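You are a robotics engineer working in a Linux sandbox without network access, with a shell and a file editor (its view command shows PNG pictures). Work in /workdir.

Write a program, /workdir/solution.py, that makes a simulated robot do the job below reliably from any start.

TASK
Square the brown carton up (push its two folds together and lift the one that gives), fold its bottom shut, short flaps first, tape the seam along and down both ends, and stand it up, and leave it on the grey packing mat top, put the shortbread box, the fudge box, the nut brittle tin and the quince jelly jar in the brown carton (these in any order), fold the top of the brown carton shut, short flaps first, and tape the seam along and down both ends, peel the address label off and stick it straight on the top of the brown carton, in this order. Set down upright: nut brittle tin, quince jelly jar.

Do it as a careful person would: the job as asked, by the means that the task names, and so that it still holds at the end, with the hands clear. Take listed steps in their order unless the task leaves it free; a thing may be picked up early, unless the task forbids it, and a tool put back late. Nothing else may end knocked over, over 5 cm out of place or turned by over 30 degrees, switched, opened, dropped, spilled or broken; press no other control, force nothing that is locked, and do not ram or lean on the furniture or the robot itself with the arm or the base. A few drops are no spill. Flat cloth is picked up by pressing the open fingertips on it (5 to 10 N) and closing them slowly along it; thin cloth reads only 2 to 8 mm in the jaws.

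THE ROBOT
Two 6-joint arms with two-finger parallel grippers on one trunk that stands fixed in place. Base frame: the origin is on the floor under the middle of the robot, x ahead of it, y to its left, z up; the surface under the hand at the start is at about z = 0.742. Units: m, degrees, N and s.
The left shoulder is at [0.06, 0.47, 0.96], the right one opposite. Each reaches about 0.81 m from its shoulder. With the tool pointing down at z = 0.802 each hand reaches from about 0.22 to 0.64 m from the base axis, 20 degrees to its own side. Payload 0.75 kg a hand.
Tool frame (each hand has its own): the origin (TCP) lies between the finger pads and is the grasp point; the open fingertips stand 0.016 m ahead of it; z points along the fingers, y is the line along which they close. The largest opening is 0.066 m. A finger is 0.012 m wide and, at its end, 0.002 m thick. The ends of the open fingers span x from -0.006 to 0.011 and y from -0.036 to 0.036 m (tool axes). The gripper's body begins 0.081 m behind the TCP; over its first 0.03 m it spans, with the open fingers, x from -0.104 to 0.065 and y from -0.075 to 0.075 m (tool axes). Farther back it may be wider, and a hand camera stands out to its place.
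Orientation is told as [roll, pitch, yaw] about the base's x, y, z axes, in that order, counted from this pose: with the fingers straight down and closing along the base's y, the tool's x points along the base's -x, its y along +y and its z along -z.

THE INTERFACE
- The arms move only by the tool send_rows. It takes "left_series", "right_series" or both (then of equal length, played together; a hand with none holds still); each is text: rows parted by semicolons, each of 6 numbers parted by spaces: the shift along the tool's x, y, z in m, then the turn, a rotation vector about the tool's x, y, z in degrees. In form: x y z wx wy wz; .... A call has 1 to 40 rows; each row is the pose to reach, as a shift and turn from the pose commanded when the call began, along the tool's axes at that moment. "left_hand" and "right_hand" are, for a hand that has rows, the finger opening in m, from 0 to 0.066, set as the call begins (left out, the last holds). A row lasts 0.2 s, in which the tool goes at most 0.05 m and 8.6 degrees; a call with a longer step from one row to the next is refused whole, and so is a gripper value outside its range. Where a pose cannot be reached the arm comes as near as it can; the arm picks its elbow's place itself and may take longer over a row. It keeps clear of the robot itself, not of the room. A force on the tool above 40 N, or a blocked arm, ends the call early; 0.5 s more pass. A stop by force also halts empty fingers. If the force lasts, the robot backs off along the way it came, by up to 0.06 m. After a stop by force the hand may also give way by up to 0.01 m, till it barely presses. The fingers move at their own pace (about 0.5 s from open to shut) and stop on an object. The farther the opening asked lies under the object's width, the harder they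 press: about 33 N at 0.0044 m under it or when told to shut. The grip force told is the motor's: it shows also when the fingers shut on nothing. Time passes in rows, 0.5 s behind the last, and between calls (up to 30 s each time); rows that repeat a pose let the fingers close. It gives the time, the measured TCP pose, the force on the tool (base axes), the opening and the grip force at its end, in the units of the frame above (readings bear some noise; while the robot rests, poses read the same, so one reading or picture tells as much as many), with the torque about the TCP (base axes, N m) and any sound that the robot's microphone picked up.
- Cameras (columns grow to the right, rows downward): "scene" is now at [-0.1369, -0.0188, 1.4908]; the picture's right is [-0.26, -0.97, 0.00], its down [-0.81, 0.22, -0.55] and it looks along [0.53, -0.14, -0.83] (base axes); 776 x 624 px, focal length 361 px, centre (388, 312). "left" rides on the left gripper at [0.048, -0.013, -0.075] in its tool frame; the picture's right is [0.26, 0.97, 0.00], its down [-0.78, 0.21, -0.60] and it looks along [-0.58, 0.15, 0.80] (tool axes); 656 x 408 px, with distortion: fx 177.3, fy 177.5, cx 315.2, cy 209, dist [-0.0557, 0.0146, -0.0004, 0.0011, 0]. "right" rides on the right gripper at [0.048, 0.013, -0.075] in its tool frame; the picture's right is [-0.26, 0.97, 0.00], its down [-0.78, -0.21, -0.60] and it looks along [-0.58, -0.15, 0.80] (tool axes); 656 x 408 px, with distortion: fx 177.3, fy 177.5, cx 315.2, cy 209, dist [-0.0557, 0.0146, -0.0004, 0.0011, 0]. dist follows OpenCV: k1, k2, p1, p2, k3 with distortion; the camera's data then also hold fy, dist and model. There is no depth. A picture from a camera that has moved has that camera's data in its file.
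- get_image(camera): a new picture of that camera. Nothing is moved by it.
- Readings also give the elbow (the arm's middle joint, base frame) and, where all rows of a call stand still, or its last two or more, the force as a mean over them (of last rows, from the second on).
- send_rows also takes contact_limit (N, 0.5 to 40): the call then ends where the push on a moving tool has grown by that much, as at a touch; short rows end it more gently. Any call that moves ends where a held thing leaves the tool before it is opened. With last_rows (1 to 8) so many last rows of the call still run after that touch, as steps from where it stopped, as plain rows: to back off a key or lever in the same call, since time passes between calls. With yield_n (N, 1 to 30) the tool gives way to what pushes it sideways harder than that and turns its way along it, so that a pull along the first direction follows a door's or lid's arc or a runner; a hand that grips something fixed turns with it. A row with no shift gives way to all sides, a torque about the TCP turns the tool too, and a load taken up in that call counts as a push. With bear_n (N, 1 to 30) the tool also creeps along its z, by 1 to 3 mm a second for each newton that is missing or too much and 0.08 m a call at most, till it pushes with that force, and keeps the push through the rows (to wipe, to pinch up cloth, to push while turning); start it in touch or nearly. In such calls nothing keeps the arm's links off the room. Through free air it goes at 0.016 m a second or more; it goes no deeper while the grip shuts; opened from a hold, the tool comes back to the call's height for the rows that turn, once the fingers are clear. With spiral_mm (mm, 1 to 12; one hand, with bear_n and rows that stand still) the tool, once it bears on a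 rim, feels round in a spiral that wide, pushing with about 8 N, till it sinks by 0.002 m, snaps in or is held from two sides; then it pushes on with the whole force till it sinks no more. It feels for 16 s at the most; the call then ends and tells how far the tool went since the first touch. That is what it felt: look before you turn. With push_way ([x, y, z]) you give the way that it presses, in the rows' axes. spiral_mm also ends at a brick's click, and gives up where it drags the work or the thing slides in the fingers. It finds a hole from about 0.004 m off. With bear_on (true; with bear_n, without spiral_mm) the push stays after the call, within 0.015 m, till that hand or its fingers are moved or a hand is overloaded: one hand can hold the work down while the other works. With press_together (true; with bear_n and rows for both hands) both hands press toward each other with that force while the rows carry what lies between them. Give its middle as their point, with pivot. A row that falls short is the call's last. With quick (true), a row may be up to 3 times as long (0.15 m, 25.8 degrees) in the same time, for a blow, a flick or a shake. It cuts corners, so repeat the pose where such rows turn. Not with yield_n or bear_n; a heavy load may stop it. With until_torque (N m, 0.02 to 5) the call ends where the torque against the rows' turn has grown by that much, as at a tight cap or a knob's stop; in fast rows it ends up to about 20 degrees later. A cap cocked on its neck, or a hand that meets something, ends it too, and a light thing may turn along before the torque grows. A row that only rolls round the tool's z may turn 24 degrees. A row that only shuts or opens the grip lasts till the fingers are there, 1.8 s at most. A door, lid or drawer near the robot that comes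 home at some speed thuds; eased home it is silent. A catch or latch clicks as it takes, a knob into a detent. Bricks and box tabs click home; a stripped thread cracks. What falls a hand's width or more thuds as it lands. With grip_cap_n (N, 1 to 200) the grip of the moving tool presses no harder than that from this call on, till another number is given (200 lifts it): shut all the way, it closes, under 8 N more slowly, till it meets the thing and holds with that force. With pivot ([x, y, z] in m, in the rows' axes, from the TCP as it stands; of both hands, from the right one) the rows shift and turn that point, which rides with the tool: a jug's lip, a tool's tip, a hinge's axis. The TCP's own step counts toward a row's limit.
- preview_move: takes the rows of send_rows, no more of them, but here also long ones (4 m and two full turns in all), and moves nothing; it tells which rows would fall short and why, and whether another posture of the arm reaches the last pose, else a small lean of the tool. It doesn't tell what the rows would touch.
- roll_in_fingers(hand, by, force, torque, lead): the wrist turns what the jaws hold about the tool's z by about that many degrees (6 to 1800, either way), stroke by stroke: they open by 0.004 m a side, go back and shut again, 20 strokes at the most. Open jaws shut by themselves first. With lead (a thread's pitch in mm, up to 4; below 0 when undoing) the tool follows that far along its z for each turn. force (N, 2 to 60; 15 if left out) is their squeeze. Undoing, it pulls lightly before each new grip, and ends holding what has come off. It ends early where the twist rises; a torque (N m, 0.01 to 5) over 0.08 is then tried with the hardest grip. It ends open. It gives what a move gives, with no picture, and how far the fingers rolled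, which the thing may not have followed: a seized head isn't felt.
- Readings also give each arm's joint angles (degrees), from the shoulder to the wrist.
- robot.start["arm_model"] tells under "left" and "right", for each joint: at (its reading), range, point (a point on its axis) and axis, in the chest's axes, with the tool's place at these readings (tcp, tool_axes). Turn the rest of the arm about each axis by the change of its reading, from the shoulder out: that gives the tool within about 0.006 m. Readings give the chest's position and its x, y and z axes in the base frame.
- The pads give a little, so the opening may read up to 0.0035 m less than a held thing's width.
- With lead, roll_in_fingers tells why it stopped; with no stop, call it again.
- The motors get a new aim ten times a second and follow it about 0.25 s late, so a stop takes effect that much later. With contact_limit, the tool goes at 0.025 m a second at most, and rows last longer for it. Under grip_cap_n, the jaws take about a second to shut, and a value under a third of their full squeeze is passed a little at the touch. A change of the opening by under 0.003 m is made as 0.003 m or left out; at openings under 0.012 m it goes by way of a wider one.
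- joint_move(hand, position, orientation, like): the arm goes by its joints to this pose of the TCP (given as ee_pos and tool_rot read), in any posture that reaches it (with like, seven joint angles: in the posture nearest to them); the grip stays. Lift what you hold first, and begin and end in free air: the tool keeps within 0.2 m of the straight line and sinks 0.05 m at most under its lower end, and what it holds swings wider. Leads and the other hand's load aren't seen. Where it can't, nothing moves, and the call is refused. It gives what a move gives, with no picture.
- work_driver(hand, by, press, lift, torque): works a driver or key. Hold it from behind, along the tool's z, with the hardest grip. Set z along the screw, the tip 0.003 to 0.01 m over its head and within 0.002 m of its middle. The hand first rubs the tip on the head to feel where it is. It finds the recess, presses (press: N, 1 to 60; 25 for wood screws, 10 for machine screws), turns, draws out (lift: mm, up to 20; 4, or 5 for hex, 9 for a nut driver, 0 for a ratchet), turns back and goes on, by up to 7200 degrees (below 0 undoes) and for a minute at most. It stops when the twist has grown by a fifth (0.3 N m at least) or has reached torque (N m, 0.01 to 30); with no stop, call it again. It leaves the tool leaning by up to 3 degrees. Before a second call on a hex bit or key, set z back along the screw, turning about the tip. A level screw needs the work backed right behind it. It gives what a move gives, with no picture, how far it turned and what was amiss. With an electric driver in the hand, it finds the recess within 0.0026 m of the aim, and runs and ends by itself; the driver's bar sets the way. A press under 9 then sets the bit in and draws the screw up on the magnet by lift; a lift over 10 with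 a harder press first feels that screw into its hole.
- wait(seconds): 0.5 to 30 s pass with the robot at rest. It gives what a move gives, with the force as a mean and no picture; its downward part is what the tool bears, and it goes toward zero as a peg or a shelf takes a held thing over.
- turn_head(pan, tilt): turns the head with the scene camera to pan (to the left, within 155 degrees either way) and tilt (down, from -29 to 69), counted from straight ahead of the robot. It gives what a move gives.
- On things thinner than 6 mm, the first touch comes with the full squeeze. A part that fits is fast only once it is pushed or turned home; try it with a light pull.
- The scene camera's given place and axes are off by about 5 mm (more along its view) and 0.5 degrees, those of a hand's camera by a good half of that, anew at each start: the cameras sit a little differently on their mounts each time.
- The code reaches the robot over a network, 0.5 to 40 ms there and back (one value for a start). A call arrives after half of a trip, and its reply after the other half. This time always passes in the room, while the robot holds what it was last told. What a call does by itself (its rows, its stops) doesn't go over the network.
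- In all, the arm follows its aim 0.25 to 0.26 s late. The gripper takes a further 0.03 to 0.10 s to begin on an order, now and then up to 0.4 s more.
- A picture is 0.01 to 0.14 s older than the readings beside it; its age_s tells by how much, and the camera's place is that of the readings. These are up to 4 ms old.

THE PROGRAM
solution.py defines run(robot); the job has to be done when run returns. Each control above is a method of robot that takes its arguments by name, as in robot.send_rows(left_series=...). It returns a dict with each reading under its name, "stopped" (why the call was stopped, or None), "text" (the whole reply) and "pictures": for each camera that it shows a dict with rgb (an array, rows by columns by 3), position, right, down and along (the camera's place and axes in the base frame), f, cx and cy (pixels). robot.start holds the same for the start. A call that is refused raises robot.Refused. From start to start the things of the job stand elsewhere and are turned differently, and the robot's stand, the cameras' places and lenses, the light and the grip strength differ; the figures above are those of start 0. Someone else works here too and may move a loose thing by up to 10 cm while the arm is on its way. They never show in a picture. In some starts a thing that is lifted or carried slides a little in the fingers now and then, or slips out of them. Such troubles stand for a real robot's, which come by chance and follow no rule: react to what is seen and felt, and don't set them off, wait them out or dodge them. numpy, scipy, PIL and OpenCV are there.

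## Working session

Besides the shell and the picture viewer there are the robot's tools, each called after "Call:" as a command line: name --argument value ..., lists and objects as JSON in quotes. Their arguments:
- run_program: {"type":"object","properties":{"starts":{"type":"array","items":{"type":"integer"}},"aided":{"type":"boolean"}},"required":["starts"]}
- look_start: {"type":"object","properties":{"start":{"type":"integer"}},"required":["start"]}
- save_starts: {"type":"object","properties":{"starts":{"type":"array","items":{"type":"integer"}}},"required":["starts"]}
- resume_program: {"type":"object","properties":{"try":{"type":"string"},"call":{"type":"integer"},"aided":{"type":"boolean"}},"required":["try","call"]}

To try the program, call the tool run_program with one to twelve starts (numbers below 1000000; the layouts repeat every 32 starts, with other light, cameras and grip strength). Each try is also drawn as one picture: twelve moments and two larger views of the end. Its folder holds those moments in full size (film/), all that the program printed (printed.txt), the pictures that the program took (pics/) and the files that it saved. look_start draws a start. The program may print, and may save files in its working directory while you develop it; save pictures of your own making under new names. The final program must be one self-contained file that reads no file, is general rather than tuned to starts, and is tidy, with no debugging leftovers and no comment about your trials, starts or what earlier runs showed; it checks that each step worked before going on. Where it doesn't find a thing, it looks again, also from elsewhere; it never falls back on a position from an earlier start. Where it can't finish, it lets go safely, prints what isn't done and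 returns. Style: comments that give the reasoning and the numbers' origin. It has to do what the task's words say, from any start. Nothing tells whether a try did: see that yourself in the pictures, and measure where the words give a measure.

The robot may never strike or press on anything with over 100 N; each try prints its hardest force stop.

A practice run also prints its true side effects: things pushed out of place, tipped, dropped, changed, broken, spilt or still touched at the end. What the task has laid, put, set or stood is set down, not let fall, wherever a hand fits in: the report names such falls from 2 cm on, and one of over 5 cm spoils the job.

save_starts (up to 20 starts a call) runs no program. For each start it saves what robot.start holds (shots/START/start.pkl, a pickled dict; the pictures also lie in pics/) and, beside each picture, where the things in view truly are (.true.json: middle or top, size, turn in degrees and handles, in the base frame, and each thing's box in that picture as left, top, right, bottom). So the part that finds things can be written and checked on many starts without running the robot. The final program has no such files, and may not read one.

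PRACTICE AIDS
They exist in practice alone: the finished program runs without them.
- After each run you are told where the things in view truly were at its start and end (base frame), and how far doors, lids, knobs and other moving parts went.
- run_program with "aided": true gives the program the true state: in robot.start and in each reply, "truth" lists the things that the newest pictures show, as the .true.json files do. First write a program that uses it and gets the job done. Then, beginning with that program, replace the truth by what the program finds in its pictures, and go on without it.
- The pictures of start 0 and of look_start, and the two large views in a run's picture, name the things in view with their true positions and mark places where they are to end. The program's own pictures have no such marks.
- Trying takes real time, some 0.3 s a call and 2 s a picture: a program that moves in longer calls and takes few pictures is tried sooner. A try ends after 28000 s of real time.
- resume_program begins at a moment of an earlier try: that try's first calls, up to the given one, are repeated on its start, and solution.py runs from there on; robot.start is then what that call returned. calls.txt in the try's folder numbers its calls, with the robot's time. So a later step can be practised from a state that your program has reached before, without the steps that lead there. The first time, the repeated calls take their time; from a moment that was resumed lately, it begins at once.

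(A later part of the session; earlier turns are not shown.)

```bash
cd /workdir && sed -n 1,400p dev/steps.py
```

```text
# ---------------------------------------------------------------- looking

def see_carton(b, *others):
    """Find the carton, as it is believed to stand or as one of `others`. If need be search wider, then with the head turned."""
    guesses = [b.carton] + [other for other in others if other is not b.carton]
    wide = {"reach": 0.2, "turns": range(-90, 91, 6)}
    for pan, search in ((None, {}), (None, wide), (-20, wide)):
        view = look(b, pan=pan)
        carton, shown = find_carton(view, b.mat, guesses, **search)
        note('carton', b, view, guesses, carton, shown)
        if shown > 0.08:
            b.carton = carton
            return carton
    raise Stuck("the carton is not to be made out")


def see_things(b, *names):
    """Find these things on the table, if need be with the head turned."""
    missing = list(names)
    for name in names:
        b.things.pop(name, None)
    for pan in (None, 15, -25):
        view = look(b, pan=pan)
        view.hide(vertices(*b.carton.boards()), 0)
        for name in list(missing):
            thing, score = find_thing(view, b.mat, blank(name), b.things.values())
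            note('thing', b, view, thing, score)
            if score > 0.5:
                b.things[name] = thing
                missing.remove(name)
        if not missing:
            return


def whereabouts(b, name):
    if name not in b.things:
        see_things(b, name)
    if name not in b.things:
        raise Stuck("the %s is not to be seen" % name)
    return b.things[name]


def recheck(b, hand, thing):
    """The thing as the hand close to it sees it: someone may have moved it meanwhile."""
    view = look(b, hand)
    found, shown = refine_thing(Edges(view), thing, 0.009)
    note('recheck', b, view, found, shown)
    if shown < 0.12:
        raise Stuck("the %s is not where it was" % thing.name)
    return found


# ---------------------------------------------------------------- common moves

def raised(pose, by):
    return pose[0] + by * EZ, pose[1]


def backed(pose, by):
    return pose[0] - by * pose[1][:, 2], pose[1]


def park(b, *hands):
    for hand in hands:
        if np.linalg.norm(b.goal(hand)[0] - PARK[hand][0]) > 0.05:
            b.jump(hand, *PARK[hand], like=solve_joints(hand, *PARK[hand]))


def withdraw(b):
    """After a step that went wrong: let go, back off the way the fingers point, rise and park."""
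    b.holding = False
    b.take_over(HANDS)
    for hand in HANDS:
        pose = b.pose(hand)
        if pose[0][2] < 1.0:
            try:
                b.grip(hand, min(0.066, b.opening(hand) + 0.012))
                for rise, step in ((0.01, 0.015), (0.1, 0.035)):
                    p, R = raised(backed(pose, 0.04), rise)
                    b.move(hand, (p + unit(SHOULDER[hand] - p) * max(0, 1.5 * overreach(hand, p, R)), R), step=step)
            except Stuck as trouble:
                print("While backing off:", trouble)
    park(b, *HANDS)


def take_positions(b, plans, expected):
    """Bring the hands to their routes' starts and see that the carton is still there. Gives the routes side by side."""
    carton = b.carton
    for hand, plan in plans.items():
        b.begin(hand, plan)
    if not see_carton(b).is_near(carton, 0.012, 6):
        raise Stuck("the carton is not where it was")
    b.carton, b.expected = carton, expected
    return [dict(zip(plans, poses)) for poses in zip(*[plan.route for plan in plans.values()])]


def finish(b):
    """Park, and see whether the carton is as expected or still as before."""
    before, b.carton = b.carton, b.expected
    park(b, *HANDS)
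    b.expected = see_carton(b, before)


def turning(start, end, gap=0.0):
    """Poses of the carton from one rest to another, just clear of the mat in between."""
    poses = [end.but(centre=p, R=R) for p, R in between((start.centre, start.R), (end.centre, end.R), 9)]
    return [pose.but(centre=pose.centre + (MAT + gap - pose.lowest()) * EZ) for pose in poses]


# ---------------------------------------------------------------- choosing the carton's place for a step

def supposing(b, carton):
    trial = copy(b)
    trial.carton = carton
    return trial


def gap_to(thing, cartons):
    points = np.vstack([thing.rim() + share * thing.size[2] * EZ for share in (0.1, 0.9)])
    return min(carton(points).min() for carton in cartons)


def places(b, carton, x, y, yaws):
    """Places on the mat for the carton, the nearest to (x, y) and the first yaw first."""
    grid = [at for at in product(x + np.arange(-0.04, 0.07, 0.02), y + np.arange(-0.15, 0.07, 0.03), yaws)
            if at[0] > b.mat[0] - 0.065 and abs(at[1] - b.mat[1]) < 0.15]
    return [carton.moved(*at) for at in sorted(grid, key=lambda at: np.linalg.norm((at - vec(x, y, yaws[0])) * (1.3, 1, 0.003)))]


def best_place(b, options, *planners):
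    """The first of these places that leaves the steps room to spare, else the roomiest. Goods in the way are moved."""
    def room_at(place, things):
        # The carton may stay as close to a thing as it is now.
        for gap, poses in ((0.015, [place]), (0.004, turning(b.carton, place)[1::2])):
            if any(gap_to(thing, poses) < min(gap, gap_to(thing, [b.carton]) - 0.002) for thing in things.values()):
                return -math.inf
        trial = supposing(b, place)
        trial.things = things
        try:
            return min(plan.room for planner in planners for plan in planner(trial).values())
        except NoWay:
            return -math.inf

    def roomiest(things):
        best = (-math.inf, None)
        for place in options:
            best = max(best, (room_at(place, things), place), key=lambda option: option[0])
            if best[0] > 3:
                break
        note('place', b, planners, options, best)
        return best

    room, place = roomiest(b.things)
    if room < 0:
        fixtures = {name: thing for name, thing in b.things.items() if name not in GOODS}
        most, wanted = roomiest(fixtures)

        def harmless(thing):
            return room_at(wanted, {**fixtures, thing.name: thing}) > min(most, 3) - 1

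        for name in GOODS if most > room + 2 else ():
            if name in b.things and not harmless(b.things[name]):
                move_aside(b, b.things[name], harmless)
                room, place = roomiest(b.things)
    if place is None:
        raise NoWay("there is no place from which to go on with the carton")
    return place


# ---------------------------------------------------------------- putting the carton up

def plan_drag(b, target):
    carton = b.carton

    def drag_the_carton(tilt, near, turned):
        spot = carton.centre + carton.R @ vec(0.01, 0.004, near)
        R = aim(heading(spot - SHOULDER["right"]) + turned - wrap(target.yaw - carton.yaw) / 2, tilt)
        start = put(spot, R, fingertip())
        end = placed((target.centre, target.R), relative((carton.centre, carton.R), start))
        return [raised(start, 0.12), raised(start, 0.012), start, pushing(start, -9 * EZ), pushing(end, -9 * EZ), raised(end, 0.01), raised(end, 0.1)]
    return {"right": b.choose("right", drag_the_carton, product((15, 28, 40), (0, 0.04), (0, 20, -20)))}


def drag_flat(b, target):
    """Slide the flat carton under the open right hand's fingertips: they hold better on it than it does on the mat."""
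    route = take_positions(b, plan_drag(b, target), target)
    b.move_both(route[1:2], {"right": 0.066})
    b.settle("right")
    b.move_both(route[2:5], step=0.008, swing=2.5); show(b, 'dragged')
    b.move_both(route[5:])
    finish(b)


def feel_mat(b, hand, point, R, tip):
    """The height at which this fingertip reads when it is on the mat beside `point`."""
    b.move(hand, put((*point[:2], MAT + 0.015), R, tip))
    b.move(hand, put((*point[:2], MAT), R, tip), step=0.005)
    if not b.press(hand, -EZ, 0.03):
        raise Stuck("the %s hand does not find the mat" % hand)
    return b.where(hand, tip)[2]


def ledge_of(carton):
    """A long flap is 4 mm longer than the short one that lies on it, which leaves a ledge."""
    return carton.corner(0) + carton.R @ vec(0.11, 0, HINGE[0] + FLAP)


def under_fold(carton, angle, turned, floor=MAT, out=0.0):
    """The right hand's lower finger under the right fold, with the short wall there raised by `angle`."""
    along, near = carton.R[:, 0], carton.R[:, 2]
    swing, tilt = turned + min(angle, 60) / 3, 45 + 0.6 * min(angle, 50)
    slope = max(angle, math.degrees(math.atan2(cos(tilt), sin(tilt) * sin(swing))))
    point = carton.corner(1) + 0.03 * near + along * (SHORT * cos(angle) - 0.025 * cos(slope) + BOARD * sin(angle) + out)
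    point[2] = floor + max(0.003, SHORT * sin(angle) - 0.025 * sin(slope))
    R = edgewise(heading(-near) + swing, tilt, 1)
    return put(point, R, lower_tip(R, 0.06))


def opened(carton, skew=50.0):
    """The lying carton as it rests once it has been opened."""
    return carton.but(skew=skew, centre=carton.corner(0) + carton.R @ (LONG * EX + SHORT * flat(skew)) / 2)


def plan_opening(b):
    carton = b.carton

    def pin_the_ledge(turned, tilt):
        R = edgewise(heading(-carton.R[:, 2]) + turned, tilt, -1)
        return [put(ledge_of(carton) + carton.R[:, 2] * out + z * EZ, R, lower_tip(R, 0)) for out, z in ((0.02, 0.1), (0.02, -0.012), (-0.012, -0.012))]

    def lift_the_fold(turned):
        start = under_fold(carton, 0, turned, out=0.04)
        return [raised(start, 0.12), start] + [under_fold(carton, angle, turned) for angle in range(0, 111, 10)]

    return {"right": b.choose("right", lift_the_fold, product((50, 40, 60)), enough=4),
            "left": b.choose("left", pin_the_ledge, product((0, -10, -20, -30), (41, 38, 35)), enough=6)}


def open_flat(b):
    """Pin the lower layer by its ledge and lift the right fold until the walls lean over the other way."""
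    carton, plans = b.carton, plan_opening(b)
    R, (turned,) = take_positions(b, plans, opened(carton))[0]["left"][1], plans["right"].option
    tip = lower_tip(R, 0)
    b.move_both([{}], {"left": 0.0, "right": 0.06})
    mat = feel_mat(b, "left", ledge_of(carton) + 0.02 * carton.R[:, 2], R, tip)
    # The fingertip glides in between the two layers' heights, so that the upper layer stops it over the ledge.
    height = 0.0075
    for _ in range(4):
        ledge, near = ledge_of(carton), carton.R[:, 2]
        b.move("left", put((*(ledge + 0.03 * near)[:2], mat + height), R, tip), step=0.01)
        b.glide("left", -0.042 * near)
        b.move("left", put((*(ledge - 0.015 * near)[:2], mat - 0.01), R, tip), step=0.005)
        level = b.where("left", tip)[2] - mat
        log('mat', mat, 'ledge', level); show(b, 'pin')
        if FAKE or 0.0015 < level < 0.006:
            break
        height += 0.002 if level < 0.0015 else -0.002
        b.shift("left", 0.035 * EZ)
        b.shift("left", 0.04 * near)
        carton = see_carton(b)
    else:
        raise Stuck("the left fingertip does not come to rest on the ledge")
    carton = see_carton(b)
    b.expected = opened(carton)
    p, R = under_fold(carton, 0, turned, out=0.04)
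    floor = feel_mat(b, "right", p + R @ lower_tip(R, 0.06), R, lower_tip(R, 0.06))
    b.move("right", *[under_fold(carton, 0, turned, floor + 0.001, out) for out in (0.04, 0.008)], step=0.005); show(b, 'under %.4f' % floor)
    b.move("right", *[under_fold(carton, angle, turned, floor) for angle in (10, 20, 30)], step=0.006); show(b, 'th30')
    b.move("right", *[under_fold(carton, angle, turned, floor) for angle in range(40, 111, 10)], step=0.012); show(b, 'th110')
    b.wait(5)  # the creases creep while they are held
    b.move("right", *[under_fold(carton, angle, turned, floor) for angle in range(100, 39, -10)], step=0.02)
    b.move_both([{"right": backed(b.goal("right"), 0.05), "left": raised(backed(b.goal("left"), 0.05), 0.01)}])
    b.move_both([{hand: raised(b.goal(hand), 0.12) for hand in HANDS}])
    finish(b)


def flap_grip(carton, i, swing, side, offset, bend=0.0):
    """Jaws on flap i, bent outward by `bend`; the fingers cross its edge `swing` off square."""
    hinge, way, normal = carton.flap(i, carton.flaps[i] - bend)
    edge = carton.wall(i)[1]
    return hinge + way * (FLAP - 0.02) + edge * offset, tool(edge * sin(swing) - way * cos(swing), normal, edge * side)


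def plan_carry(b, target, flaps, hands=("right", "left")):
    """One hand pinches one of these flaps and brings the carton to `target`.

    It slides only on a shut end: open flaps would fold under it.
    """
    carton = b.carton
    lift = 0 if carton.upright and carton.flaps[4] > 45 else 0.008
    way = turning(carton, target, lift)

    def carry_the_carton(i, swing, side, bend):
        # A flap springs back from 20 degrees outward, which spares the wrist; the carton's weight bends it by 5.
        offset = 0.3 * (carton.centre - carton.wall(i)[0]) @ carton.wall(i)[1] * 2
        start, end = (flap_grip(pose, i, swing, side, offset, angle) for pose, angle in ((carton, bend), (target, 0 if lift else bend)))
        astride, free = (flap_grip(pose, i, swing, side, offset)[0] for pose in (carton, target))
        return ([raised(backed((astride, start[1]), 0.06), 0.04), backed((astride, start[1]), 0.05), (astride, start[1]), start]
                + [flap_grip(pose, i, swing, side, offset, max(5, bend - 5 * k) if lift else bend) for k, pose in enumerate(way)]
                + [end, (free, end[1]), backed((free, end[1]), 0.07)])

    options = [(i, swing, side, bend) for swing, bend, side, i in product((0, 15, -15, 25, -25), (0, 20), (1, -1), flaps)
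               if carton(outline(*flap_grip(carton, i, swing, side, 0, bend))).min() > 0.008]
    for hand in hands:
        try:
            return {hand: b.choose(hand, carry_the_carton, options, least=-3 if lift else 4)}
        except NoWay:
            if hand == hands[-1]:
                raise


def carry(b, target, plans):
    (hand,) = plans
    route = take_positions(b, plans, target)
    b.move_both(route[1:3], {hand: 0.05}); show(b, 'astride')
    b.move_both(route[3:4] * 3, {hand: 0.0}, step=0.01); show(b, 'grip')
    if b.opening(hand) < 0.001 and not FAKE:
        raise Stuck("the %s hand missed the flap" % hand)
    b.move_both(route[4:-3], step=0.02, swing=4); show(b, 'over')
    b.move_both(route[-3:-2], step=0.005); show(b, 'down')
    b.move_both(route[-2:-1] * 3, {hand: 0.04}, step=0.01)
    b.move_both(route[-1:])
    finish(b)


def slide(b, target, flaps=range(4)):
    """Bring the standing carton to a place by a pinched flap, in stages where the wrist cannot do it in one."""
    for _ in range(5):
        if b.carton.is_near(target, 0.012, 5):
            return
        for stage in turning(b.carton, b.carton.moved(*target.centre[:2], target.yaw))[::-3]:
            try:
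                plans = plan_carry(b, stage, flaps)
                break
            except NoWay:
                continue
        else:
            return
        carry(b, stage, plans)


def plan_squaring(b):
    """The hands push the two sharp corners together until the skew is 138 degrees, since the creases spring back."""
    carton, plans = b.carton, {}
    skews = np.linspace(carton.skew, 138, 10)
    first = max((0, 2), key=lambda i: carton.corner(i)[1])
    for hand, i in (("left", first), ("right", 2 - first)):
        def push_a_fold(tilt):
            def at(skew, out=0.0):
                # The corner sinks in between the open fingers, and the carton turns under them by half the change.
                shape = carton.but(skew=skew)
                inward = shape.yaw + skew / 2 + 90 * i
                point = shape.corner(i) + flat(inward) * ((0.026 * cos(skew / 2) - BOARD) / sin(skew / 2) - out) + 0.02 * EZ
                return put(point, aim(inward - 0.14 * (skew - carton.skew), tilt), fingertip())
            start = at(carton.skew, 0.05)
            return [raised(start, 0.15), start] + [at(skew) for skew in (*skews, *skews[-2::-1])] + [raised(start, 0.03), raised(start, 0.15)]
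        plans[hand] = b.choose(hand, push_a_fold, product((60, 50, 70, 40)))
    return plans


def push_folds(b):
    carton = b.carton
    route = take_positions(b, plan_squaring(b), carton.but(skew=88.0, R=rz(carton.yaw - 0.5 * (88 - carton.skew))))
    b.move_both(route[1:2], {hand: 0.05 for hand in HANDS}); show(b, 'beside')
    b.move_both(route[2:12], step=0.008); show(b, 'over')
    b.wait(6); show(b, 'held')
    b.move_both(route[12:], step=0.015)
    finish(b)


# ---------------------------------------------------------------- folding an end shut

def on_flap(carton, i, angle, R, out=0.0):
    """The fingertips on flap i at this angle, pushing unless they stay `out`; they slide toward the hinge so as not to go deep."""
    hinge, way, normal = carton.flap(i, angle)
    lever, bend = np.interp(angle, (0, 90, 135), (0.058, 0.055, 0.045)), angle - carton.flaps[i]
    # What a hinge resists with (N m), as felt: stiff for 25 degrees, then yielding.
    torque = 0 if out else np.interp(bend, (0, 25, 100), (0, 0.13, 0.27)) * (1.45, 1.0)[i % 2]
    return pushing(put(hinge + way * lever + normal * (0.005 + out), R, fingertip()), -normal * torque / lever)


def plan_short_folds(b):
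    """Both at once, so that the carton stays put, and as far in as the goods allow: they spring back by 45 per cent."""
    carton, plans = b.carton, {}
    for hand in HANDS:
        i = carton.side_of((1, 3), hand)
        first = carton.flaps[i]

        def fold_a_short_flap(last, turned, roll):
            def at(angle, out=0.0):
                R = aim(heading(-carton.wall(i)[2]) + turned, np.interp(angle, (-55, 0, 40, 120), (72, 55, 55, last)), roll)
                return on_flap(carton, i, angle, R, out)
            away = backed(at(first, 0.012), 0.04)
            return ([raised(away, 0.06), away, at(first, 0.012)] + [at(angle) for angle in np.linspace(first, 134, 11)]
                    + [at(75, 0.005), raised(backed(at(75), 0.05), 0.03)])
        others = [other_hand(*[pose[:2] for pose in plans["left"].route[-4:]])] if plans else []
        plans[hand] = b.choose(hand, fold_a_short_flap, product((30, 40), (0, 12, -12), (180, 0)), [carton.folded(135, 1, 3), *others], enough=8)
    return plans
```

```bash
cd /workdir && sed -n 400,760p dev/steps.py
```

```text
    return plans


def fold_short_flaps(b):
    route = take_positions(b, plan_short_folds(b), b.carton.folded(75, 1, 3))
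    b.move_both(route[1:3], {hand: 0.04 for hand in HANDS}); show(b, 'beside')
    b.move_both(route[3:9], step=0.008); show(b, 'half')
    b.move_both(route[9:-2], step=0.008); show(b, 'over')
    b.wait(3)
    b.move_both(route[-2:], step=0.02)
    finish(b)


def plan_long_fold(b, hand, also=()):
    carton = b.carton
    i = carton.side_of((0, 2), hand)
    first = carton.flaps[i]

    def fold_a_long_flap(turned, tilt, roll):
        def at(angle, out=0.0):
            R = aim(heading(-carton.wall(i)[2]) + turned, np.interp(angle, (-55, 0), (tilt + 17, tilt)), roll)
            return on_flap(carton, i, angle, R, out)
        away = backed(at(first, 0.012), 0.04)
        return ([raised(away, 0.06), away, at(first, 0.012)] + [at(angle) for angle in np.linspace(first, 90, 9)]
                + [at(60, 0.005), raised(backed(at(60), 0.05), 0.03)])
    return b.choose(hand, fold_a_long_flap, product((0, 20, -20, 40, -40), (55, 45), (180, 0)), [carton.folded(90, 0, 1, 2, 3), *also], enough=15)


def plan_hold(b, also=()):
    """The left hand presses both long flaps down near the robot's end, a finger either side of the seam.

    Later it makes way for the tape gun and presses on the lid's left edge instead.
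    """
    top, seam = b.carton.lid()

    def hold_both_flaps(turned, tilt, roll):
        astride, beside = aim(heading(seam) + 180 - turned, tilt, roll), aim(heading(seam) + 120, 55, roll)
        stops = ((astride, 0.06, 0, 0.09, 0), (astride, 0.06, 0, 0.05, 0), (astride, 0.06, 0, 0.02, 6), (astride, 0.06, 0, 0, 17),
                 (astride, 0.06, 0, 0.03, 0), (astride, 0.06, 0.09, 0.06, 0),
                 (beside, 0, 0.09, 0.05, 0), (beside, 0, 0.055, 0.02, 0), (beside, 0, 0.055, 0, 0), (beside, 0, 0.055, 0, 14))
        return [pushing(put(top + s * seam + left * np.cross(seam, EZ) + z * EZ, R, fingertip()), -force * EZ) for R, s, left, z, force in stops]
    return b.choose("left", hold_both_flaps, product((35, 45, 55), (50, 42, 35), (180, 0)), [b.carton.folded(90, 0, 1, 2, 3), *also], enough=8)


def hold_shut(b, plan):
    """Gives the rest of the hand's route."""
    b.begin("left", plan)
    b.move("left", plan.route[1], jaws=0.066)
    b.settle("left")
    b.move("left", *plan.route[2:4], step=0.008); show(b, 'holding')
    return plan.route[4:]


def plan_long_folds(b):
    """Short flaps that stand above level jam the long ones, so the open right hand is wedged in
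    between them, holding both down with its fingers' flanks until the left long flap has caught them.
    """
    carton = b.carton
    inward = -carton.wall(carton.side_of((0, 2), "right"))[2]

    def hold_both_short_flaps(tilt, roll):
        low = put(carton.centre - 0.03 * inward + (HINGE[1] - 0.024) * EZ, aim(heading(inward), tilt, roll), fingertip())
        return [raised(low, 0.14), raised(low, 0.06), low]

    left = plan_long_fold(b, "left")
    right = plan_long_fold(b, "right", [other_hand(left.route[11][:2])])
    plans = {"left": left, "right": right, "hold": plan_hold(b, [other_hand(right.route[-3][:2])])}
    if carton.flaps[[0, 2]].max() < 25:
        plans["wedge"] = b.choose("right", hold_both_short_flaps, product((18, 10, 0), (0, 180)), [carton, other_hand(*[pose[:2] for pose in left.route[6:10]])])
    return plans


def fold_long_flaps(b):
    """Ends with the left hand holding them shut, and gives the rest of its route."""
    plans = plan_long_folds(b)
    left, right, wedge = plans["left"].route, plans["right"].route, plans.get("wedge")
    take_positions(b, {"left": plans["left"], "right": wedge or plans["right"]}, b.carton.folded(45, 0, 2).folded(85, 1, 3))
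    b.move("left", *left[1:3], jaws=0.0)
    if wedge:
        b.move("right", wedge.route[1], jaws=0.066)
        b.settle("right")
        b.move("right", wedge.route[2], step=0.006); show(b, 'wedge')
    b.move("left", *left[3:10], step=0.008); show(b, 'left')
    if wedge:
        b.move("right", wedge.route[0], jaws=0.04)
    b.move("left", *left[10:12], step=0.008); show(b, 'left')
    b.begin("right", plans["right"])
    b.move("right", *right[1:3], jaws=0.0)
    b.move("right", *right[3:12], step=0.008); show(b, 'right')
    b.move("left", *left[-2:], step=0.02)
    b.carton = b.carton.folded(90, 0, 1, 2, 3)
    rest = hold_shut(b, plans["hold"])
    b.move("right", *right[-2:], step=0.02)
    park(b, "right")
    see_carton(b)
    return rest


# ---------------------------------------------------------------- taping

GUN_HOLD = (GUN_GRIP, aim(0, -17, 180))  # the tool in the gun's frame


def handle_grip(gun, roll):
    return placed(gun.frame(), (GUN_GRIP, aim(0, 0, roll)))


def grip_handle(b, roll):
    above = raised(handle_grip(whereabouts(b, "tape gun"), roll), 0.11)
    b.jump("right", *above, like=solve_joints("right", *above))
    b.move("right", raised(above, -0.03), jaws=0.066)
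    gun = b.things["tape gun"] = recheck(b, "right", b.things["tape gun"])
    b.move("right", raised(handle_grip(gun, roll), 0.04), jaws=0.045)
    b.settle("right")
    b.move("right", handle_grip(gun, roll), step=0.015)
    b.settle("right")
    b.grip("right", 0.0); show(b, 'grip')
    if not 0.017 < b.opening("right") < 0.028 and not FAKE:
        raise Stuck("the right hand missed the tape gun's handle")
    return gun


def let_go_of_gun(b, gun):
    b.holding = False
    b.grip("right", 0.045)
    b.shift("right", 0.1 * EZ)
    b.things["tape gun"] = gun


def shift_gun(b, to):
    """Slide and turn the gun on the table."""
    gun = grip_handle(b, 0)
    b.move("right", *[handle_grip(gun.at(*at), 0) for at in np.linspace((*gun.foot[:2], gun.yaw), (*to.foot[:2], gun.yaw + wrap(to.yaw - gun.yaw)), 5)], step=0.01)
    let_go_of_gun(b, to)


def ready_gun(b):
    """The roll has to lie on the camera's side of the hand; the wrist reaches that only with the gun near and turned to the left."""
    gun = whereabouts(b, "tape gun")
    handy = heading(handle_grip(gun, 0)[0] - SHOULDER["right"]) + 24
    if wrap(handy - gun.yaw) > 3 or gun.foot[0] > 0.55:
        shift_gun(b, gun.at(min(gun.foot[0], 0.54), gun.foot[1], max(handy, wrap(gun.yaw))))
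        park(b, "right")


def gun_swing(gun):
    """The hand's way up from the table: the heavy roll stays behind and comes to hang under the fingers."""
    p, R = handle_grip(gun, 180)
    return [(p + 0.2 * sin(a) * EZ + 0.1 * (1 - cos(a)) * flat(gun.yaw), R) for a in range(0, 91, 15)]


# With the fingers pointing up, the gun swings back until its roll rests on a finger, which is a hold that repeats.
GUN_POSTURES = np.array([(-25, 10, 70, 0, 90, 80), (-25, 10, 85, 0, 40, 0), (-25, 10, 90, 0, -15, 0), (-25, 10, 90, 0, -85, 0), (-10, 10, 90, 0, -35, 0)], float)


def take_gun(b):
    gun = grip_handle(b, 180)
    del b.things["tape gun"]
    b.holding = True
    b.move("right", *gun_swing(gun), step=0.02)
    b.shift("right", 0.08 * EZ)
    for q in GUN_POSTURES:
        b.by_joints("right", q)
    return gun


def lay_gun(b, gun):
    for q in GUN_POSTURES[2::-1]:
        b.by_joints("right", q)
    route = gun_swing(gun)[-2::-1]
    b.jump("right", *raised(route[0], 0.06), like=solve_joints("right", *route[-1]))
    b.move("right", *route, step=0.015); show(b, 'gun down')
    let_go_of_gun(b, gun)
    park(b, "right")


def tape_stations(last_rake):
    """The roller's way up the far wall, along the seam toward the robot and down the near wall, in six parts.

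    Each station is (along the seam, above the lid, rake, push along the seam, push upward). The tape
    takes from about 6 N on. The rakes keep the roll, the blade and the hand off the carton.
    """
    edge, r = LONG / 2 + BOARD, ROLLER_RADIUS
    wall = edge + r
    return ([(-wall - 0.04, 0.05, 105, 0, 0), (-wall - 0.012, -0.05, 118, 0, 0)],
            [(-wall, -0.05, 118, 4, 1)] + [(-wall, z, 118, 8, 2) for z in (-0.05, -0.035, -0.02, -0.005)]
            + [(-wall - 0.004, 0.004, 116, 0, 0), (-edge - 0.006, r + 0.006, 105, 0, 0), (-edge + 0.008, r + 0.006, 62, 0, 0)],
            [(-edge + 0.008, r, 62, 0.5, -6)] + [(s, r, 62, 1, -10) for s in np.linspace(-edge + 0.008, -0.03, 4)],
            [(s, r, np.interp(s, (-0.03, 0.1), (62, 40)), 1, -10) for s in (0, 0.03, 0.06, 0.085, edge - 0.006)],
            [(edge, r + 0.004, last_rake, 0, 0), (wall + 0.008, r + 0.004, last_rake, 0, 0), (wall + 0.006, -0.006, last_rake, 0, 0),
             (wall, -0.006, last_rake, -4, 0), (wall, -0.008, last_rake, -8, 0)] + [(wall, z, last_rake, -8, -2) for z in (-0.02, -0.035, -0.05)],
            [(wall + 0.01, -0.05, last_rake + 6, 0, 0), (edge + 0.05, 0, 45, 0, 0), (edge + 0.06, 0.07, 45, 0, 0)])


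def gun_at(carton, hold, s, z, rake, along, up):
    """The hand's pose for a station; `rake` is how far the handle is raised from the way of travel."""
    top, seam = carton.lid()
    force = along * seam + up * EZ
    x, y = -seam * cos(rake) - EZ * sin(rake), EZ * cos(rake) - seam * sin(rake)
    p, R = put(top + s * seam + z * EZ, np.column_stack([x, y, np.cross(x, y)]), ROLLER)
    across = R @ unit(np.cross(ROLLER - GUN_GRIP, EZ))
    give = np.interp(force @ across, (-7, -4, 4, 7), (-0.014, -0.004, 0.004, 0.014))  # the handle rocks between the narrow fingers
    return pushing(placed((p + give * across, R), hold), force, relative(hold, (ROLLER, np.eye(3)))[0])


def see_hold(b, hold):
    """The gun's hold as it would be with nothing pushing on it."""
    view = look(b, "right")
    view.pose = relative(b.pose("right"), view.pose)
    (p, R), match = find_hold(view, hold)
    note('hold', b, view, (p, R), match)
    if match < 0.5:
        raise Stuck("the tape gun is not in the hand as it should be")
    return p, R @ rz(heading(R[0]))


def plan_taping(b):
    def tape_the_seam(last_rake):
        return [gun_at(b.carton, GUN_HOLD, *station) for part in tape_stations(last_rake) for station in part]
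    return {"right": b.choose("right", tape_the_seam, product((36, 29, 22)), [b.carton], enough=4)}


def tape_seam(b, helping):
    """One strip over the shut end. The left hand holds it, and goes on along `helping` once half the strip is stuck."""
    carton, plan = b.carton, plan_taping(b)["right"]
    parts = tape_stations(*plan.option)
    gun = take_gun(b)
    try:
        hold = see_hold(b, GUN_HOLD)
        b.jump("right", *gun_at(carton, hold, *parts[0][0])[:2], like=plan.posture)

        def roll(stations):
            # The gun shifts in the fingers with every push, so the hand's camera keeps track of it.
            nonlocal hold
            for station in stations:
                b.move("right", gun_at(carton, hold, *station), step=0.006 if any(station[3:]) else 0.012, swing=4)
                hold = see_hold(b, hold); note('station', b, carton, hold, station)

        roll(parts[0] + parts[1] + parts[2])
        b.move("left", helping[0], step=0.01)
        b.move("left", helping[1])
        roll(parts[3])
        # The light carton would slide from the push on its near wall.
        b.move("left", *helping[2:4], jaws=0.0)
        b.move("left", *helping[4:], step=0.005); show(b, 'pressed')
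        roll(parts[4])
        b.move("right", *[gun_at(carton, hold, *station) for station in parts[5]])
        b.shift("right", 0.12 * np.cross(EZ, carton.lid()[1]))  # this tears the tape off at the blade
        b.move("left", helping[3], helping[2])
    except Stuck:
        if b.opening("right") > 0.015:
            b.shift("right", 0.08 * EZ)
            lay_gun(b, gun)
        raise
    lay_gun(b, gun)
    b.carton, b.expected = carton.folded(45, 0, 2), carton
    finish(b)


# ---------------------------------------------------------------- turning the carton over

def plan_steering(b, target):
    """The squared carton slides to `target` caged at two opposite corners between the open fingers."""
    carton, plans = b.carton, {}
    way = [(pose.centre, pose.R) for pose in (carton, target)]
    first = max(range(4), key=lambda i: unit(carton.corner(i) - carton.centre) @ flat(105))
    for hand, i in (("left", first), ("right", first + 2)):
        inward, diagonal = carton.yaw + 45 + 90 * i, unit(carton.centre - carton.corner(i))

        def steer_the_carton(tilt, turned):
            R = aim(inward + turned, tilt)
            beside, on = (relative(way[0], put(carton.corner(i) + depth * flat(inward) + 0.01 * EZ, R, fingertip())) for depth in (-0.015, 0.02))
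            return ([raised(placed(way[0], beside), 0.14), placed(way[0], beside), placed(way[0], on)]
                    + [pushing(placed(frame, on), 4 * frame[1] @ carton.R.T @ diagonal) for frame in way]
                    + [placed(way[1], beside), raised(placed(way[1], beside), 0.14)])
        plans[hand] = b.choose(hand, steer_the_carton, product((50, 60, 40, 70), (0, 10, -10)), [carton, target])
    return plans


def steer(b, target):
    if b.carton.is_near(target, 0.008, 3):
        return
    route = take_positions(b, plan_steering(b, target), target)
    b.move_both(route[1:2], {hand: 0.05 for hand in HANDS})
    b.move_both(route[2:-2], step=0.007, swing=2); show(b, 'steered')
    b.move_both(route[-2:-1], step=0.01)
    b.move_both(route[-1:])
    finish(b)


def tumbled(carton):
    """The carton a quarter turn on, its shut end away from the robot."""
    across = carton.wall(carton.side_of((0, 2), "left"))[2]
    return carton.but(R=turn(90 * across) @ carton.R).grounded()


def plan_tumble(b):
    """Both hands' fingertips clamp the long walls and roll the carton over."""
    carton, end, plans = b.carton, tumbled(b.carton), {}
    across = carton.wall(carton.side_of((0, 2), "left"))[2]
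    near = np.cross(EZ, across)
    way = [(pose.centre, pose.R) for pose in (carton, *turning(carton, end, 0.012), end)]
    for hand, out in (("left", across), ("right", -across)):
        # Fingertips hold on a wall only while they lie about level, so they lean 12 degrees at most.
        def roll_the_carton(lean, phase, roll):
            side = EZ * cos(phase) + near * sin(phase)
            R = tool(-out * cos(lean) - side * sin(lean), np.cross(out, side), out) @ rz(roll)
            middle = carton.centre + 0.005 * EZ + 0.02 * near + out * (SHORT / 2 + BOARD)
            beside, on = (relative(way[0], put(middle + out * gap, R, fingertip())) for gap in (0.02, 0.001))
            return ([raised(placed(way[0], beside), 0.13), placed(way[0], beside), placed(way[0], on)]
                    + [pushing(placed(frame, on), -8 * frame[1] @ carton.R.T @ out) for frame in way]
                    + [placed(way[-1], beside), raised(placed(way[-1], beside), 0.13)])
        plans[hand] = b.choose(hand, roll_the_carton, product((12, 4), (45, 65, 25, 90), (0, 180)))
    return plans


def tumble(b):
    route = take_positions(b, plan_tumble(b), tumbled(b.carton))
    b.move_both(route[1:2], {hand: 0.04 for hand in HANDS})
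    b.settle(*HANDS)
    b.move_both(route[2:4], step=0.006); show(b, 'clamped')
    b.move_both(route[4:-3], step=0.012, swing=4); show(b, 'over')
    b.move_both(route[-3:-2], step=0.004); show(b, 'down')
    b.move_both(route[-2:-1], step=0.008)
    b.move_both(route[-1:])
    finish(b)


def plan_spreading(b, flaps):
    """Two facing flaps are bent outward at once, so that the light carton does not tip. From 98 degrees they return to 54."""
    carton, plans = b.carton, {}
    for hand in HANDS:
        i = carton.side_of(flaps, hand)
        first = carton.flaps[i]

        def spread_a_flap(tilt, turned, roll):
            R = aim(heading(carton.flap(i)[0] - SHOULDER[hand]) + turned, tilt, roll)

            def at(angle, gap=0.0):
                hinge, way, normal = carton.flap(i, angle)
                lever = np.interp(-angle, (0, 45, 90), (0.064, 0.05, 0.044))
                torque = 0 if gap else (0.007, 0.005)[i % 2] * (first - angle)  # N m a degree, as felt
                return pushing(put(hinge + way * lever - normal * (0.005 + gap), R, fingertip()), normal * torque / lever)
            return ([raised(at(first, 0.02), 0.06), at(first, 0.02)] + [at(angle) for angle in np.linspace(first, -98, 7)]
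                    + [at(angle, 0.005) for angle in (-70, -45)] + [raised(at(-45, 0.005), 0.1)])
        others = [other_hand(*[pose[:2] for pose in plans["left"].route[1:3]])] if plans else []
        plans[hand] = b.choose(hand, spread_a_flap, product((15, 25, 35), (0, 40, -40), (0, 180, 90, -90)), [carton.folded(-98, *flaps), *others])
    return plans


def spread(b, flaps):
    route = take_positions(b, plan_spreading(b, flaps), b.carton.folded(-54, *flaps))
    b.move_both(route[1:2], {hand: 0.0 for hand in HANDS})
    b.settle(*HANDS)
    b.move_both(route[2:-3], step=0.008); show(b, 'out')
    b.wait(1)
    b.move_both(route[-3:], step=0.015)
    finish(b)
```

```bash
cd /workdir && cat dev/main.py dev/pack.py
```

```text
# ---------------------------------------------------------------- the job
# Each stage starts from what was last seen, so it can simply be run again after a mishap.
# The places and turns that are tried first are those where both wrists have the most room.

def survey(b):
    if b.mat is None:
        calibrate(b)
    b.carton = lying(*b.mat[:2], -90, 2)
    b.expected = see_carton(b, *[b.carton.moved(*b.mat[:2], yaw) for yaw in (-115, -65)])
    see_things(b, *SIZES)
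    for name in SIZES:
        whereabouts(b, name)
    b.gun_home = b.things["tape gun"]


def clear_the_mat(b):
    """Goods before or behind the mat would be in the way, and out of reach behind the standing carton."""
    for name in GOODS:
        if whereabouts(b, name).foot[1] < b.mat[1] + 0.2:
            move_aside(b, b.things[name])


def on_its_flaps(b):
    return places(b, on_end(0, 0, -105, 50), 0.45, -0.14, (-105, -115, -95))


def open_up(b):
    def plan_standing_up(trial):
        return plan_carry(supposing(trial, opened(trial.carton)), on_its_flaps(b)[0], [2], ["right"])

    for _ in range(4):
        if b.carton.skew > 30:
            return
        place = best_place(b, [b.carton] + places(b, b.carton, 0.48, -0.13, (-102, -93, -110)), plan_opening, plan_standing_up)
        if place.is_near(b.carton, 0.015, 5):
            open_flat(b)
        else:
            drag_flat(b, place)
    if b.carton.skew < 30:
        raise Stuck("the carton stays flat")


def stand_on_flaps(b):
    if not b.carton.upright:
        place = best_place(b, [place.but(skew=b.carton.skew) for place in on_its_flaps(b)], plan_squaring, lambda trial: plan_carry(b, trial.carton, [2]))
        carry(b, place, plan_carry(b, place, [2]))
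    if not b.carton.upright:
        raise Stuck("the carton does not stand")


def square_up(b):
    if b.carton.skew < 80:
        slide(b, best_place(b, [b.carton] + places(b, b.carton, 0.45, -0.14, (-110, -120, -100)), plan_squaring))
        push_folds(b)
    if b.carton.skew < 80:
        raise Stuck("the carton is not square")


def short_flaps(b):
    if b.carton.flaps[[1, 3]].min() < 50:
        slide(b, best_place(b, [b.carton] + places(b, b.carton, 0.46, -0.1, (-90, -100, -80)), plan_short_folds))
        fold_short_flaps(b)
    if b.carton.flaps[[1, 3]].min() < 50:
        raise Stuck("a short flap still stands open")


def long_flaps_and_tape(b):
    ready_gun(b)
    if b.carton.flaps[[0, 2]].min() < 75:
        yaws = (-30, -38, -22) if b.packed else (-20, -28, -12)
        slide(b, best_place(b, [b.carton] + places(b, b.carton, 0.45, -0.11, yaws), plan_long_folds, lambda trial: plan_taping(supposing(trial, trial.carton.folded(90, 0, 1, 2, 3)))), (0, 2))
        helping = fold_long_flaps(b)
    else:
        helping = hold_shut(b, plan_hold(b))
    tape_seam(b, helping); snap(b, 'taped', 'scene'); peer(b)
    if b.carton.flaps[[0, 2]].min() < 75:
        raise Stuck("the tape does not hold the flaps")


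def turn_over(b):
    if b.carton.upright and b.carton.flaps[0] > 45:
        steer(b, best_place(b, [b.carton] + places(b, b.carton, 0.45, -0.11, (-12, -5, -20)), plan_tumble, lambda trial: plan_steering(b, trial.carton)))
        tumble(b)
    if not b.carton.upright:
        if b.carton.flaps[0] > 45:
            b.carton = b.expected = b.carton.from_other_end()
        flaps = [i for i in range(4) if b.carton.wall(i)[2][2] > -0.5]
        standing = b.carton.but(R=turn(90 * np.cross(b.carton.R[:, 2], EZ)) @ b.carton.R).grounded()
        place = best_place(b, places(b, standing, 0.45, -0.13, (-20, -30, -10)), lambda trial: plan_carry(b, trial.carton, flaps),
                           lambda trial: plan_spreading(trial, (1, 3)))
        carry(b, place, plan_carry(b, place, flaps))
    if not b.carton.upright or b.carton.flaps[0] > 45:
        raise Stuck("the carton does not stand on its bottom")


def spread_flaps(b):
    for flaps in ((1, 3), (0, 2)):
        if b.carton.flaps[list(flaps)].max() > -30:
            slide(b, best_place(b, [b.carton] + places(b, b.carton, 0.45, -0.13, (-20, -30, -10)), lambda trial: plan_spreading(trial, flaps)))
            spread(b, flaps)


def pack(b):
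    if not b.packed:
        slide(b, b.carton.moved(b.mat[0] - 0.01, np.clip(-0.25, b.mat[1] - 0.095, b.mat[1] + 0.095), -15))
    see_things(b, *[name for name in GOODS if name not in b.packed])
    for _ in range(4 * len(GOODS)):
        if len(b.packed) == len(GOODS):
            snap(b, 'packed', 'scene')
            return
        pack_one(b)
    raise Stuck("the goods do not get into the carton")


def on_mat(b, carton):
    return (np.abs((np.array([carton.corner(i) for i in range(4)]) - (*b.mat[:2], 0)) @ rz(b.mat[2]))[:, :2] < MAT_HALF - BOARD).all()


def label(b):
    options = [b.carton] + places(b, b.carton, b.mat[0], -0.13, (-25, -15, -35))
    steer(b, best_place(b, [place for place in options if on_mat(b, place)], plan_labelling, lambda trial: plan_steering(b, trial.carton)))
    plans = plan_labelling(b)
    peel_label(b, plans["peel"])
    stick_label(b, plans); snap(b, 'labelled', 'scene')


def tidy_up(b):
    see_things(b, "tape gun")
    gun = whereabouts(b, "tape gun")
    if np.linalg.norm(gun.foot - b.gun_home.foot) > 0.015 or abs(wrap(gun.yaw - b.gun_home.yaw)) > 10:
        shift_gun(b, b.gun_home)
    park(b, *HANDS)


STAGES = (("find everything", survey), ("make room", clear_the_mat), ("open the carton", open_up),
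          ("stand it bottom up", stand_on_flaps), ("square it", square_up),
          ("fold the bottom's short flaps", short_flaps), ("shut and tape the bottom", long_flaps_and_tape),
          ("stand it on its bottom", turn_over), ("open its top", spread_flaps), ("pack the goods", pack),
          ("fold the top's short flaps", short_flaps), ("shut and tape the top", long_flaps_and_tape),
          ("stick the label on", label), ("put the tape gun back", tidy_up))


def recover(b):
    withdraw(b)
    if b.carton:
        b.expected = see_carton(b, b.expected or b.carton)
        see_things(b, *[name for name in SIZES if name not in b.packed])


def work_at(b, what, stage):
    """Up to four goes at a stage, each after a fresh look at everything; whether one of them worked."""
    for go in range(4):
        try:
            if go:
                recover(b)
            stage(b)
            return True
        except (Stuck, b.robot.Refused) as trouble:
            print("Could not %s: %s." % (what, trouble)); log('STUCK', b.robot.n, what, str(trouble)[:150]); snap(b, 'stuck', 'scene')
    return False


def run(robot):
    b = Body(robot)
    for done, (what, stage) in enumerate(STAGES):
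        if not work_at(b, what, stage):
            print("Not done: %s." % ", ".join(what for what, _ in STAGES[done:]))
            try:
                withdraw(b)
            except (Stuck, robot.Refused) as trouble:
                print("The arms stay where they are: %s." % trouble)
            return
    print("The carton is packed, taped and labelled.")


# ---------------------------------------------------------------- packing

def transfer(thing, over, target, pick, drop, tilt, roll, lean):
    """The hand's route, with the thing's foot as high as `over` on the way; up there the fingers may lean more."""
    start, end = thing.grasp(pick, tilt, roll), target.grasp(drop, tilt, roll)
    up = [(raised(pose, over - at.foot[2])[0], aim(azimuth, tilt + lean, roll)) for pose, at, azimuth in ((start, thing, pick), (end, target, drop))]
    return [up[0], raised(start, 0.05), start, raised(start, 0.05), *up, raised(end, 0.07), end, raised(end, 0.07), up[1]]


# The heights to clear (the goods, the carton's flaps), and the fingers' tilts to try.
INTO_CARTON, ON_TABLE = ([0.91], (8, 0, 16, 24)), ((0.825, 0.93), (8, 20, 32, 45))


def plan_move(b, hand, thing, targets, heights, tilts):
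    """A plan that takes a thing to one of these places; None if there is none."""
    obstacles = [b.carton, *b.around(thing.name), *contents(b)]

    def fits(pose, opening):
        return (overreach(hand, *pose) < 0 and finger_room([pose], opening, obstacles) > 0.003
                and rate_route(hand, [pose], obstacles, least=3)[1] is not None)

    def options():
        for tilt, roll in product(tilts, (0, 180)):
            picks = [a for a in thing.azimuths(hand) if fits(thing.grasp(a, tilt, roll), 0.066)]
            for target in targets if picks else ():
                drops = [a for a in target.azimuths(hand) if fits(target.grasp(a, tilt, roll), thing.size[1] + 0.006)]
                yield from product([thing], heights, [target], picks[:2], drops[:2], [tilt], [roll], (0, 18))

    try:
        return choose(hand, transfer, options(), obstacles, 8, 1)
    except NoWay:
        return None


def move_thing(b, hand, plan):
    thing, over, target, pick, *posture = plan.option
    log('move', hand, thing.name, thing.foot, target.foot, pick, posture)
    b.begin(hand, plan)
    b.move(hand, raised(plan.route[1], 0.02), jaws=0.066)
    found = recheck(b, hand, thing)
    route = transfer(found, over, target, pick + found.yaw - thing.yaw, *posture)
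    b.move(hand, raised(route[2], 0.035))
    b.settle(hand); show(b, 'above', thing)
    b.move(hand, route[2], step=0.015)
    b.grip(hand, 0.0); show(b, 'grip', thing)
    if abs(b.opening(hand) - thing.size[1] + 0.002) > 0.006 and not FAKE:
        raise Stuck("the %s hand missed the %s" % (hand, thing.name))
    b.holding = True
    del b.things[thing.name]
    b.move(hand, *route[3:7], step=0.025)
    b.settle(hand); show(b, 'over', thing)
    b.move(hand, raised(route[7], 0.02), step=0.015)
    b.move(hand, raised(route[7], -0.004), step=0.004, contact_limit=10); show(b, 'down', thing)
    b.holding = False
    b.grip(hand, thing.size[1] + 0.007)
    b.move(hand, *route[8:], step=0.02); show(b, 'free', thing)
    return target


def slot(carton, name, count):
    """The place in the carton for the first or second box or can.

    The cans stand on the bare floor between the short flaps; the boxes lie across on those flaps, which slope by 11 degrees.
    """
    yaw = wrap(carton.yaw, 180)
    x, y, floor, lean = (((0, -0.026, BOARD, 0), (0, 0.038, BOARD, 0)) if blank(name).round
                         else ((0.066, 0, 2 * BOARD, -11), (-0.066, 0, 2 * BOARD, 11)))[count]
    return Thing(name, *(carton.centre + rz(yaw) @ vec(x, y, 0))[:2], yaw + 90, MAT + floor, lean)


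def contents(b):
    return [slot(b.carton, name, count) for name, count in b.packed.items()]


def free_slots(b, name):
    taken = [count for other, count in b.packed.items() if blank(other).round == blank(name).round]
    return {slot(b.carton, name, count): count for count in (0, 1) if count not in taken}


def free_spots(b, thing):
    """Places on the table for a thing, clear of all else and of the edges (0.19 before and 0.45 left of the mat's middle)."""
    spots = [thing.at(x, y, heading(vec(x, y, 0) - SHOULDER["right"]) + turned)
             for x in b.mat[0] + np.arange(-0.14, 0.2, 0.025) for y in b.mat[1] + np.arange(0, 0.41, 0.025)
             for turned in ((0,) if thing.round else (15, 45, -15))]
    solids = [b.carton, *b.around(thing.name)]
    return [spot for spot in spots if spot.rim()[:, 0].min() > b.mat[0] - 0.185 and spot.rim()[:, 1].max() < b.mat[1] + 0.44
            and all(solid(spot.rim() + z * EZ).min() > 0.025 for solid in solids for z in (0.01, 0.11, 0.15))]


def set_down(b, thing, spots):
    """Bring a thing to the first of these spots that a hand can get it to; False if there is none."""
    for spot, hand in ((spot, hand) for spot in spots for hand in HANDS):
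        if plan := plan_move(b, hand, thing, [spot], *ON_TABLE):
            b.things[thing.name] = move_thing(b, hand, plan)
            park(b, hand)
            see_things(b, thing.name)
            return True
    return False


def move_aside(b, thing, harmless=bool):
    """Bring a thing to the left of the mat, the farther the better."""
    spots = [spot for spot in free_spots(b, thing) if spot.foot[1] > b.mat[1] + 0.24 and spot.foot[0] < b.mat[0] + 0.1]
    set_down(b, thing, filter(harmless, sorted(spots, key=lambda spot: -spot.foot[1])))


def pack_one(b):
    """One thing goes into the carton, or to a spot from which the right hand can take it there."""
    loose = [whereabouts(b, name) for name in GOODS if name not in b.packed]
    # The boxes go in first: the taller cans would leave the fingers no room beside them.
    due = [thing for thing in loose if not thing.round] or loose
    for thing, hand in product(due, ("right", "left")):
        slots = free_slots(b, thing.name)
        if plan := plan_move(b, hand, thing, slots, *INTO_CARTON):
            b.packed[thing.name] = slots[move_thing(b, hand, plan)]
            b.expected = b.carton
            return finish(b)
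    crowding = [thing for thing in loose if thing not in due and min(box(thing.rim()).min() for box in due) < 0.03]
    for thing in due + crowding:
        spots = sorted(free_spots(b, thing), key=lambda spot: np.linalg.norm(spot.foot[:2] - (0.2, 0)))[:40]
        if set_down(b, thing, (spot for spot in spots if plan_move(b, "right", spot, free_slots(b, thing.name), *INTO_CARTON))):
            return None
    raise NoWay("no hand can bring the %s to the carton" % due[0].name)


# ---------------------------------------------------------------- the label

BITE = 0.012  # how far the fingertips reach over the label's end


def label_grip(yaw, slope, turned, side):
    """Tool axes for pinching a label's end that points along `yaw` and `slope` downward; the fingers cross it by `turned`."""
    return rz(yaw) @ ry(slope) @ edgewise(turned, 90, side)


def peeling(feeder, steepest, turned, least, side):
    """The left hand pinches the overhanging end and lifts it at 45 degrees; the fingers slope with it as far as the wrist can."""
    along = flat(feeder.yaw)
    bar = feeder.label() - (LABEL[0] / 2 - OVERHANG) * along

    def at(peeled, angle):
        free = OVERHANG - BITE + peeled
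        point = bar + (peeled - free * cos(angle)) * along + free * sin(angle) * EZ
        return put(point, label_grip(feeder.yaw, np.clip(angle, least, steepest), turned, side), fingertip())
    start = at(0, 0)
    return ([raised(backed(start, 0.05), 0.06), backed(start, 0.04), start, at(0, 20)]
            + [at(peeled, min(45, 25 + 1000 * peeled)) for peeled in np.arange(0.01, 0.111, 0.02)] + [raised(at(0.11, 45), 0.04)])


def label_spot(carton):
    """On the lid's left half, lengthwise."""
    top, seam = carton.lid()
    return top + 0.03 * np.cross(seam, EZ), seam


def plan_labelling(b):
    """The label is lowered free end first, and the right hand dabs it on before the left lets go."""
    middle, seam = label_spot(b.carton)
    free = LABEL[0] - BITE
    peel = choose("left", peeling, product([whereabouts(b, "label feeder")], (45, 30, 18), (0, -20, 20), (12, 17), (1, -1)), [b.carton, *b.around()], enough=5)

    def lay_the_label(slope):
        def at(angle):
            point = middle + (free * cos(angle) - LABEL[0] / 2) * seam + (free * sin(angle) + 0.003) * EZ
            return put(point, label_grip(heading(-seam), slope - 0.3 * angle, peel.option[2], peel.option[4]), fingertip())
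        return [raised(at(28), 0.05)] + [at(angle) for angle in (28, 22, 15, 8, 0)] + [backed(at(0), 0.04), raised(backed(at(0), 0.06), 0.08)]

    def dab_the_label(turned, tilt, roll):
        R = aim(heading(-seam) + 90 - turned, tilt, roll)
        return [put(middle + s * seam + z * EZ, R, fingertip()) for s in (-0.045, 0.045) for z in (0.1, 0)]

    return {"peel": peel, "lay": b.choose("left", lay_the_label, product((28, 22, 34)), [b.carton], enough=8),
            "dab": b.choose("right", dab_the_label, product((0, 15, -15), (25, 40), (0, 180)), [b.carton], enough=8)}


def peel_label(b, plan):
    feeder, *posture = plan.option
    b.begin("left", plan)
    b.grip("left", 0.066)
    route = peeling(recheck(b, "left", feeder), *posture)
    b.move("left", route[1], jaws=0.03)
    b.settle("left")
    b.move("left", route[2], step=0.01)
    b.settle("left"); show(b, 'astride', 'address label')
    b.grip("left", 0.0)
    b.move("left", *route[3:], step=0.005, swing=3); show(b, 'peeled', 'address label'); snap(b, 'peeled', 'left', 'scene')


def stick_label(b, plans):
    middle, seam = label_spot(b.carton)
    route, R = plans["lay"].route, plans["dab"].route[0][1]

    def dab(*spots):
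        for s in spots:
            pose = put(middle + s * seam, R, fingertip())
            b.move("right", raised(pose, 0.012), jaws=0.04)
            b.move("right", pose, pushing(pose, -8 * EZ), step=0.005)
            b.move("right", raised(pose, 0.012))

    take_positions(b, {"left": plans["lay"], "right": plans["dab"]}, b.carton)
    b.settle("left"); show(b, 'over', 'address label')
    b.move("left", *route[1:6], step=0.005); show(b, 'laid', 'address label')
    dab(-0.04, -0.02)
    b.grip("left", 0.008)
    b.move("left", route[6], step=0.006)
    b.move("left", route[7])
    dab(0, 0.022, 0.045)
    b.shift("right", 0.1 * EZ)
    finish(b); show(b, 'stuck', 'address label')
```

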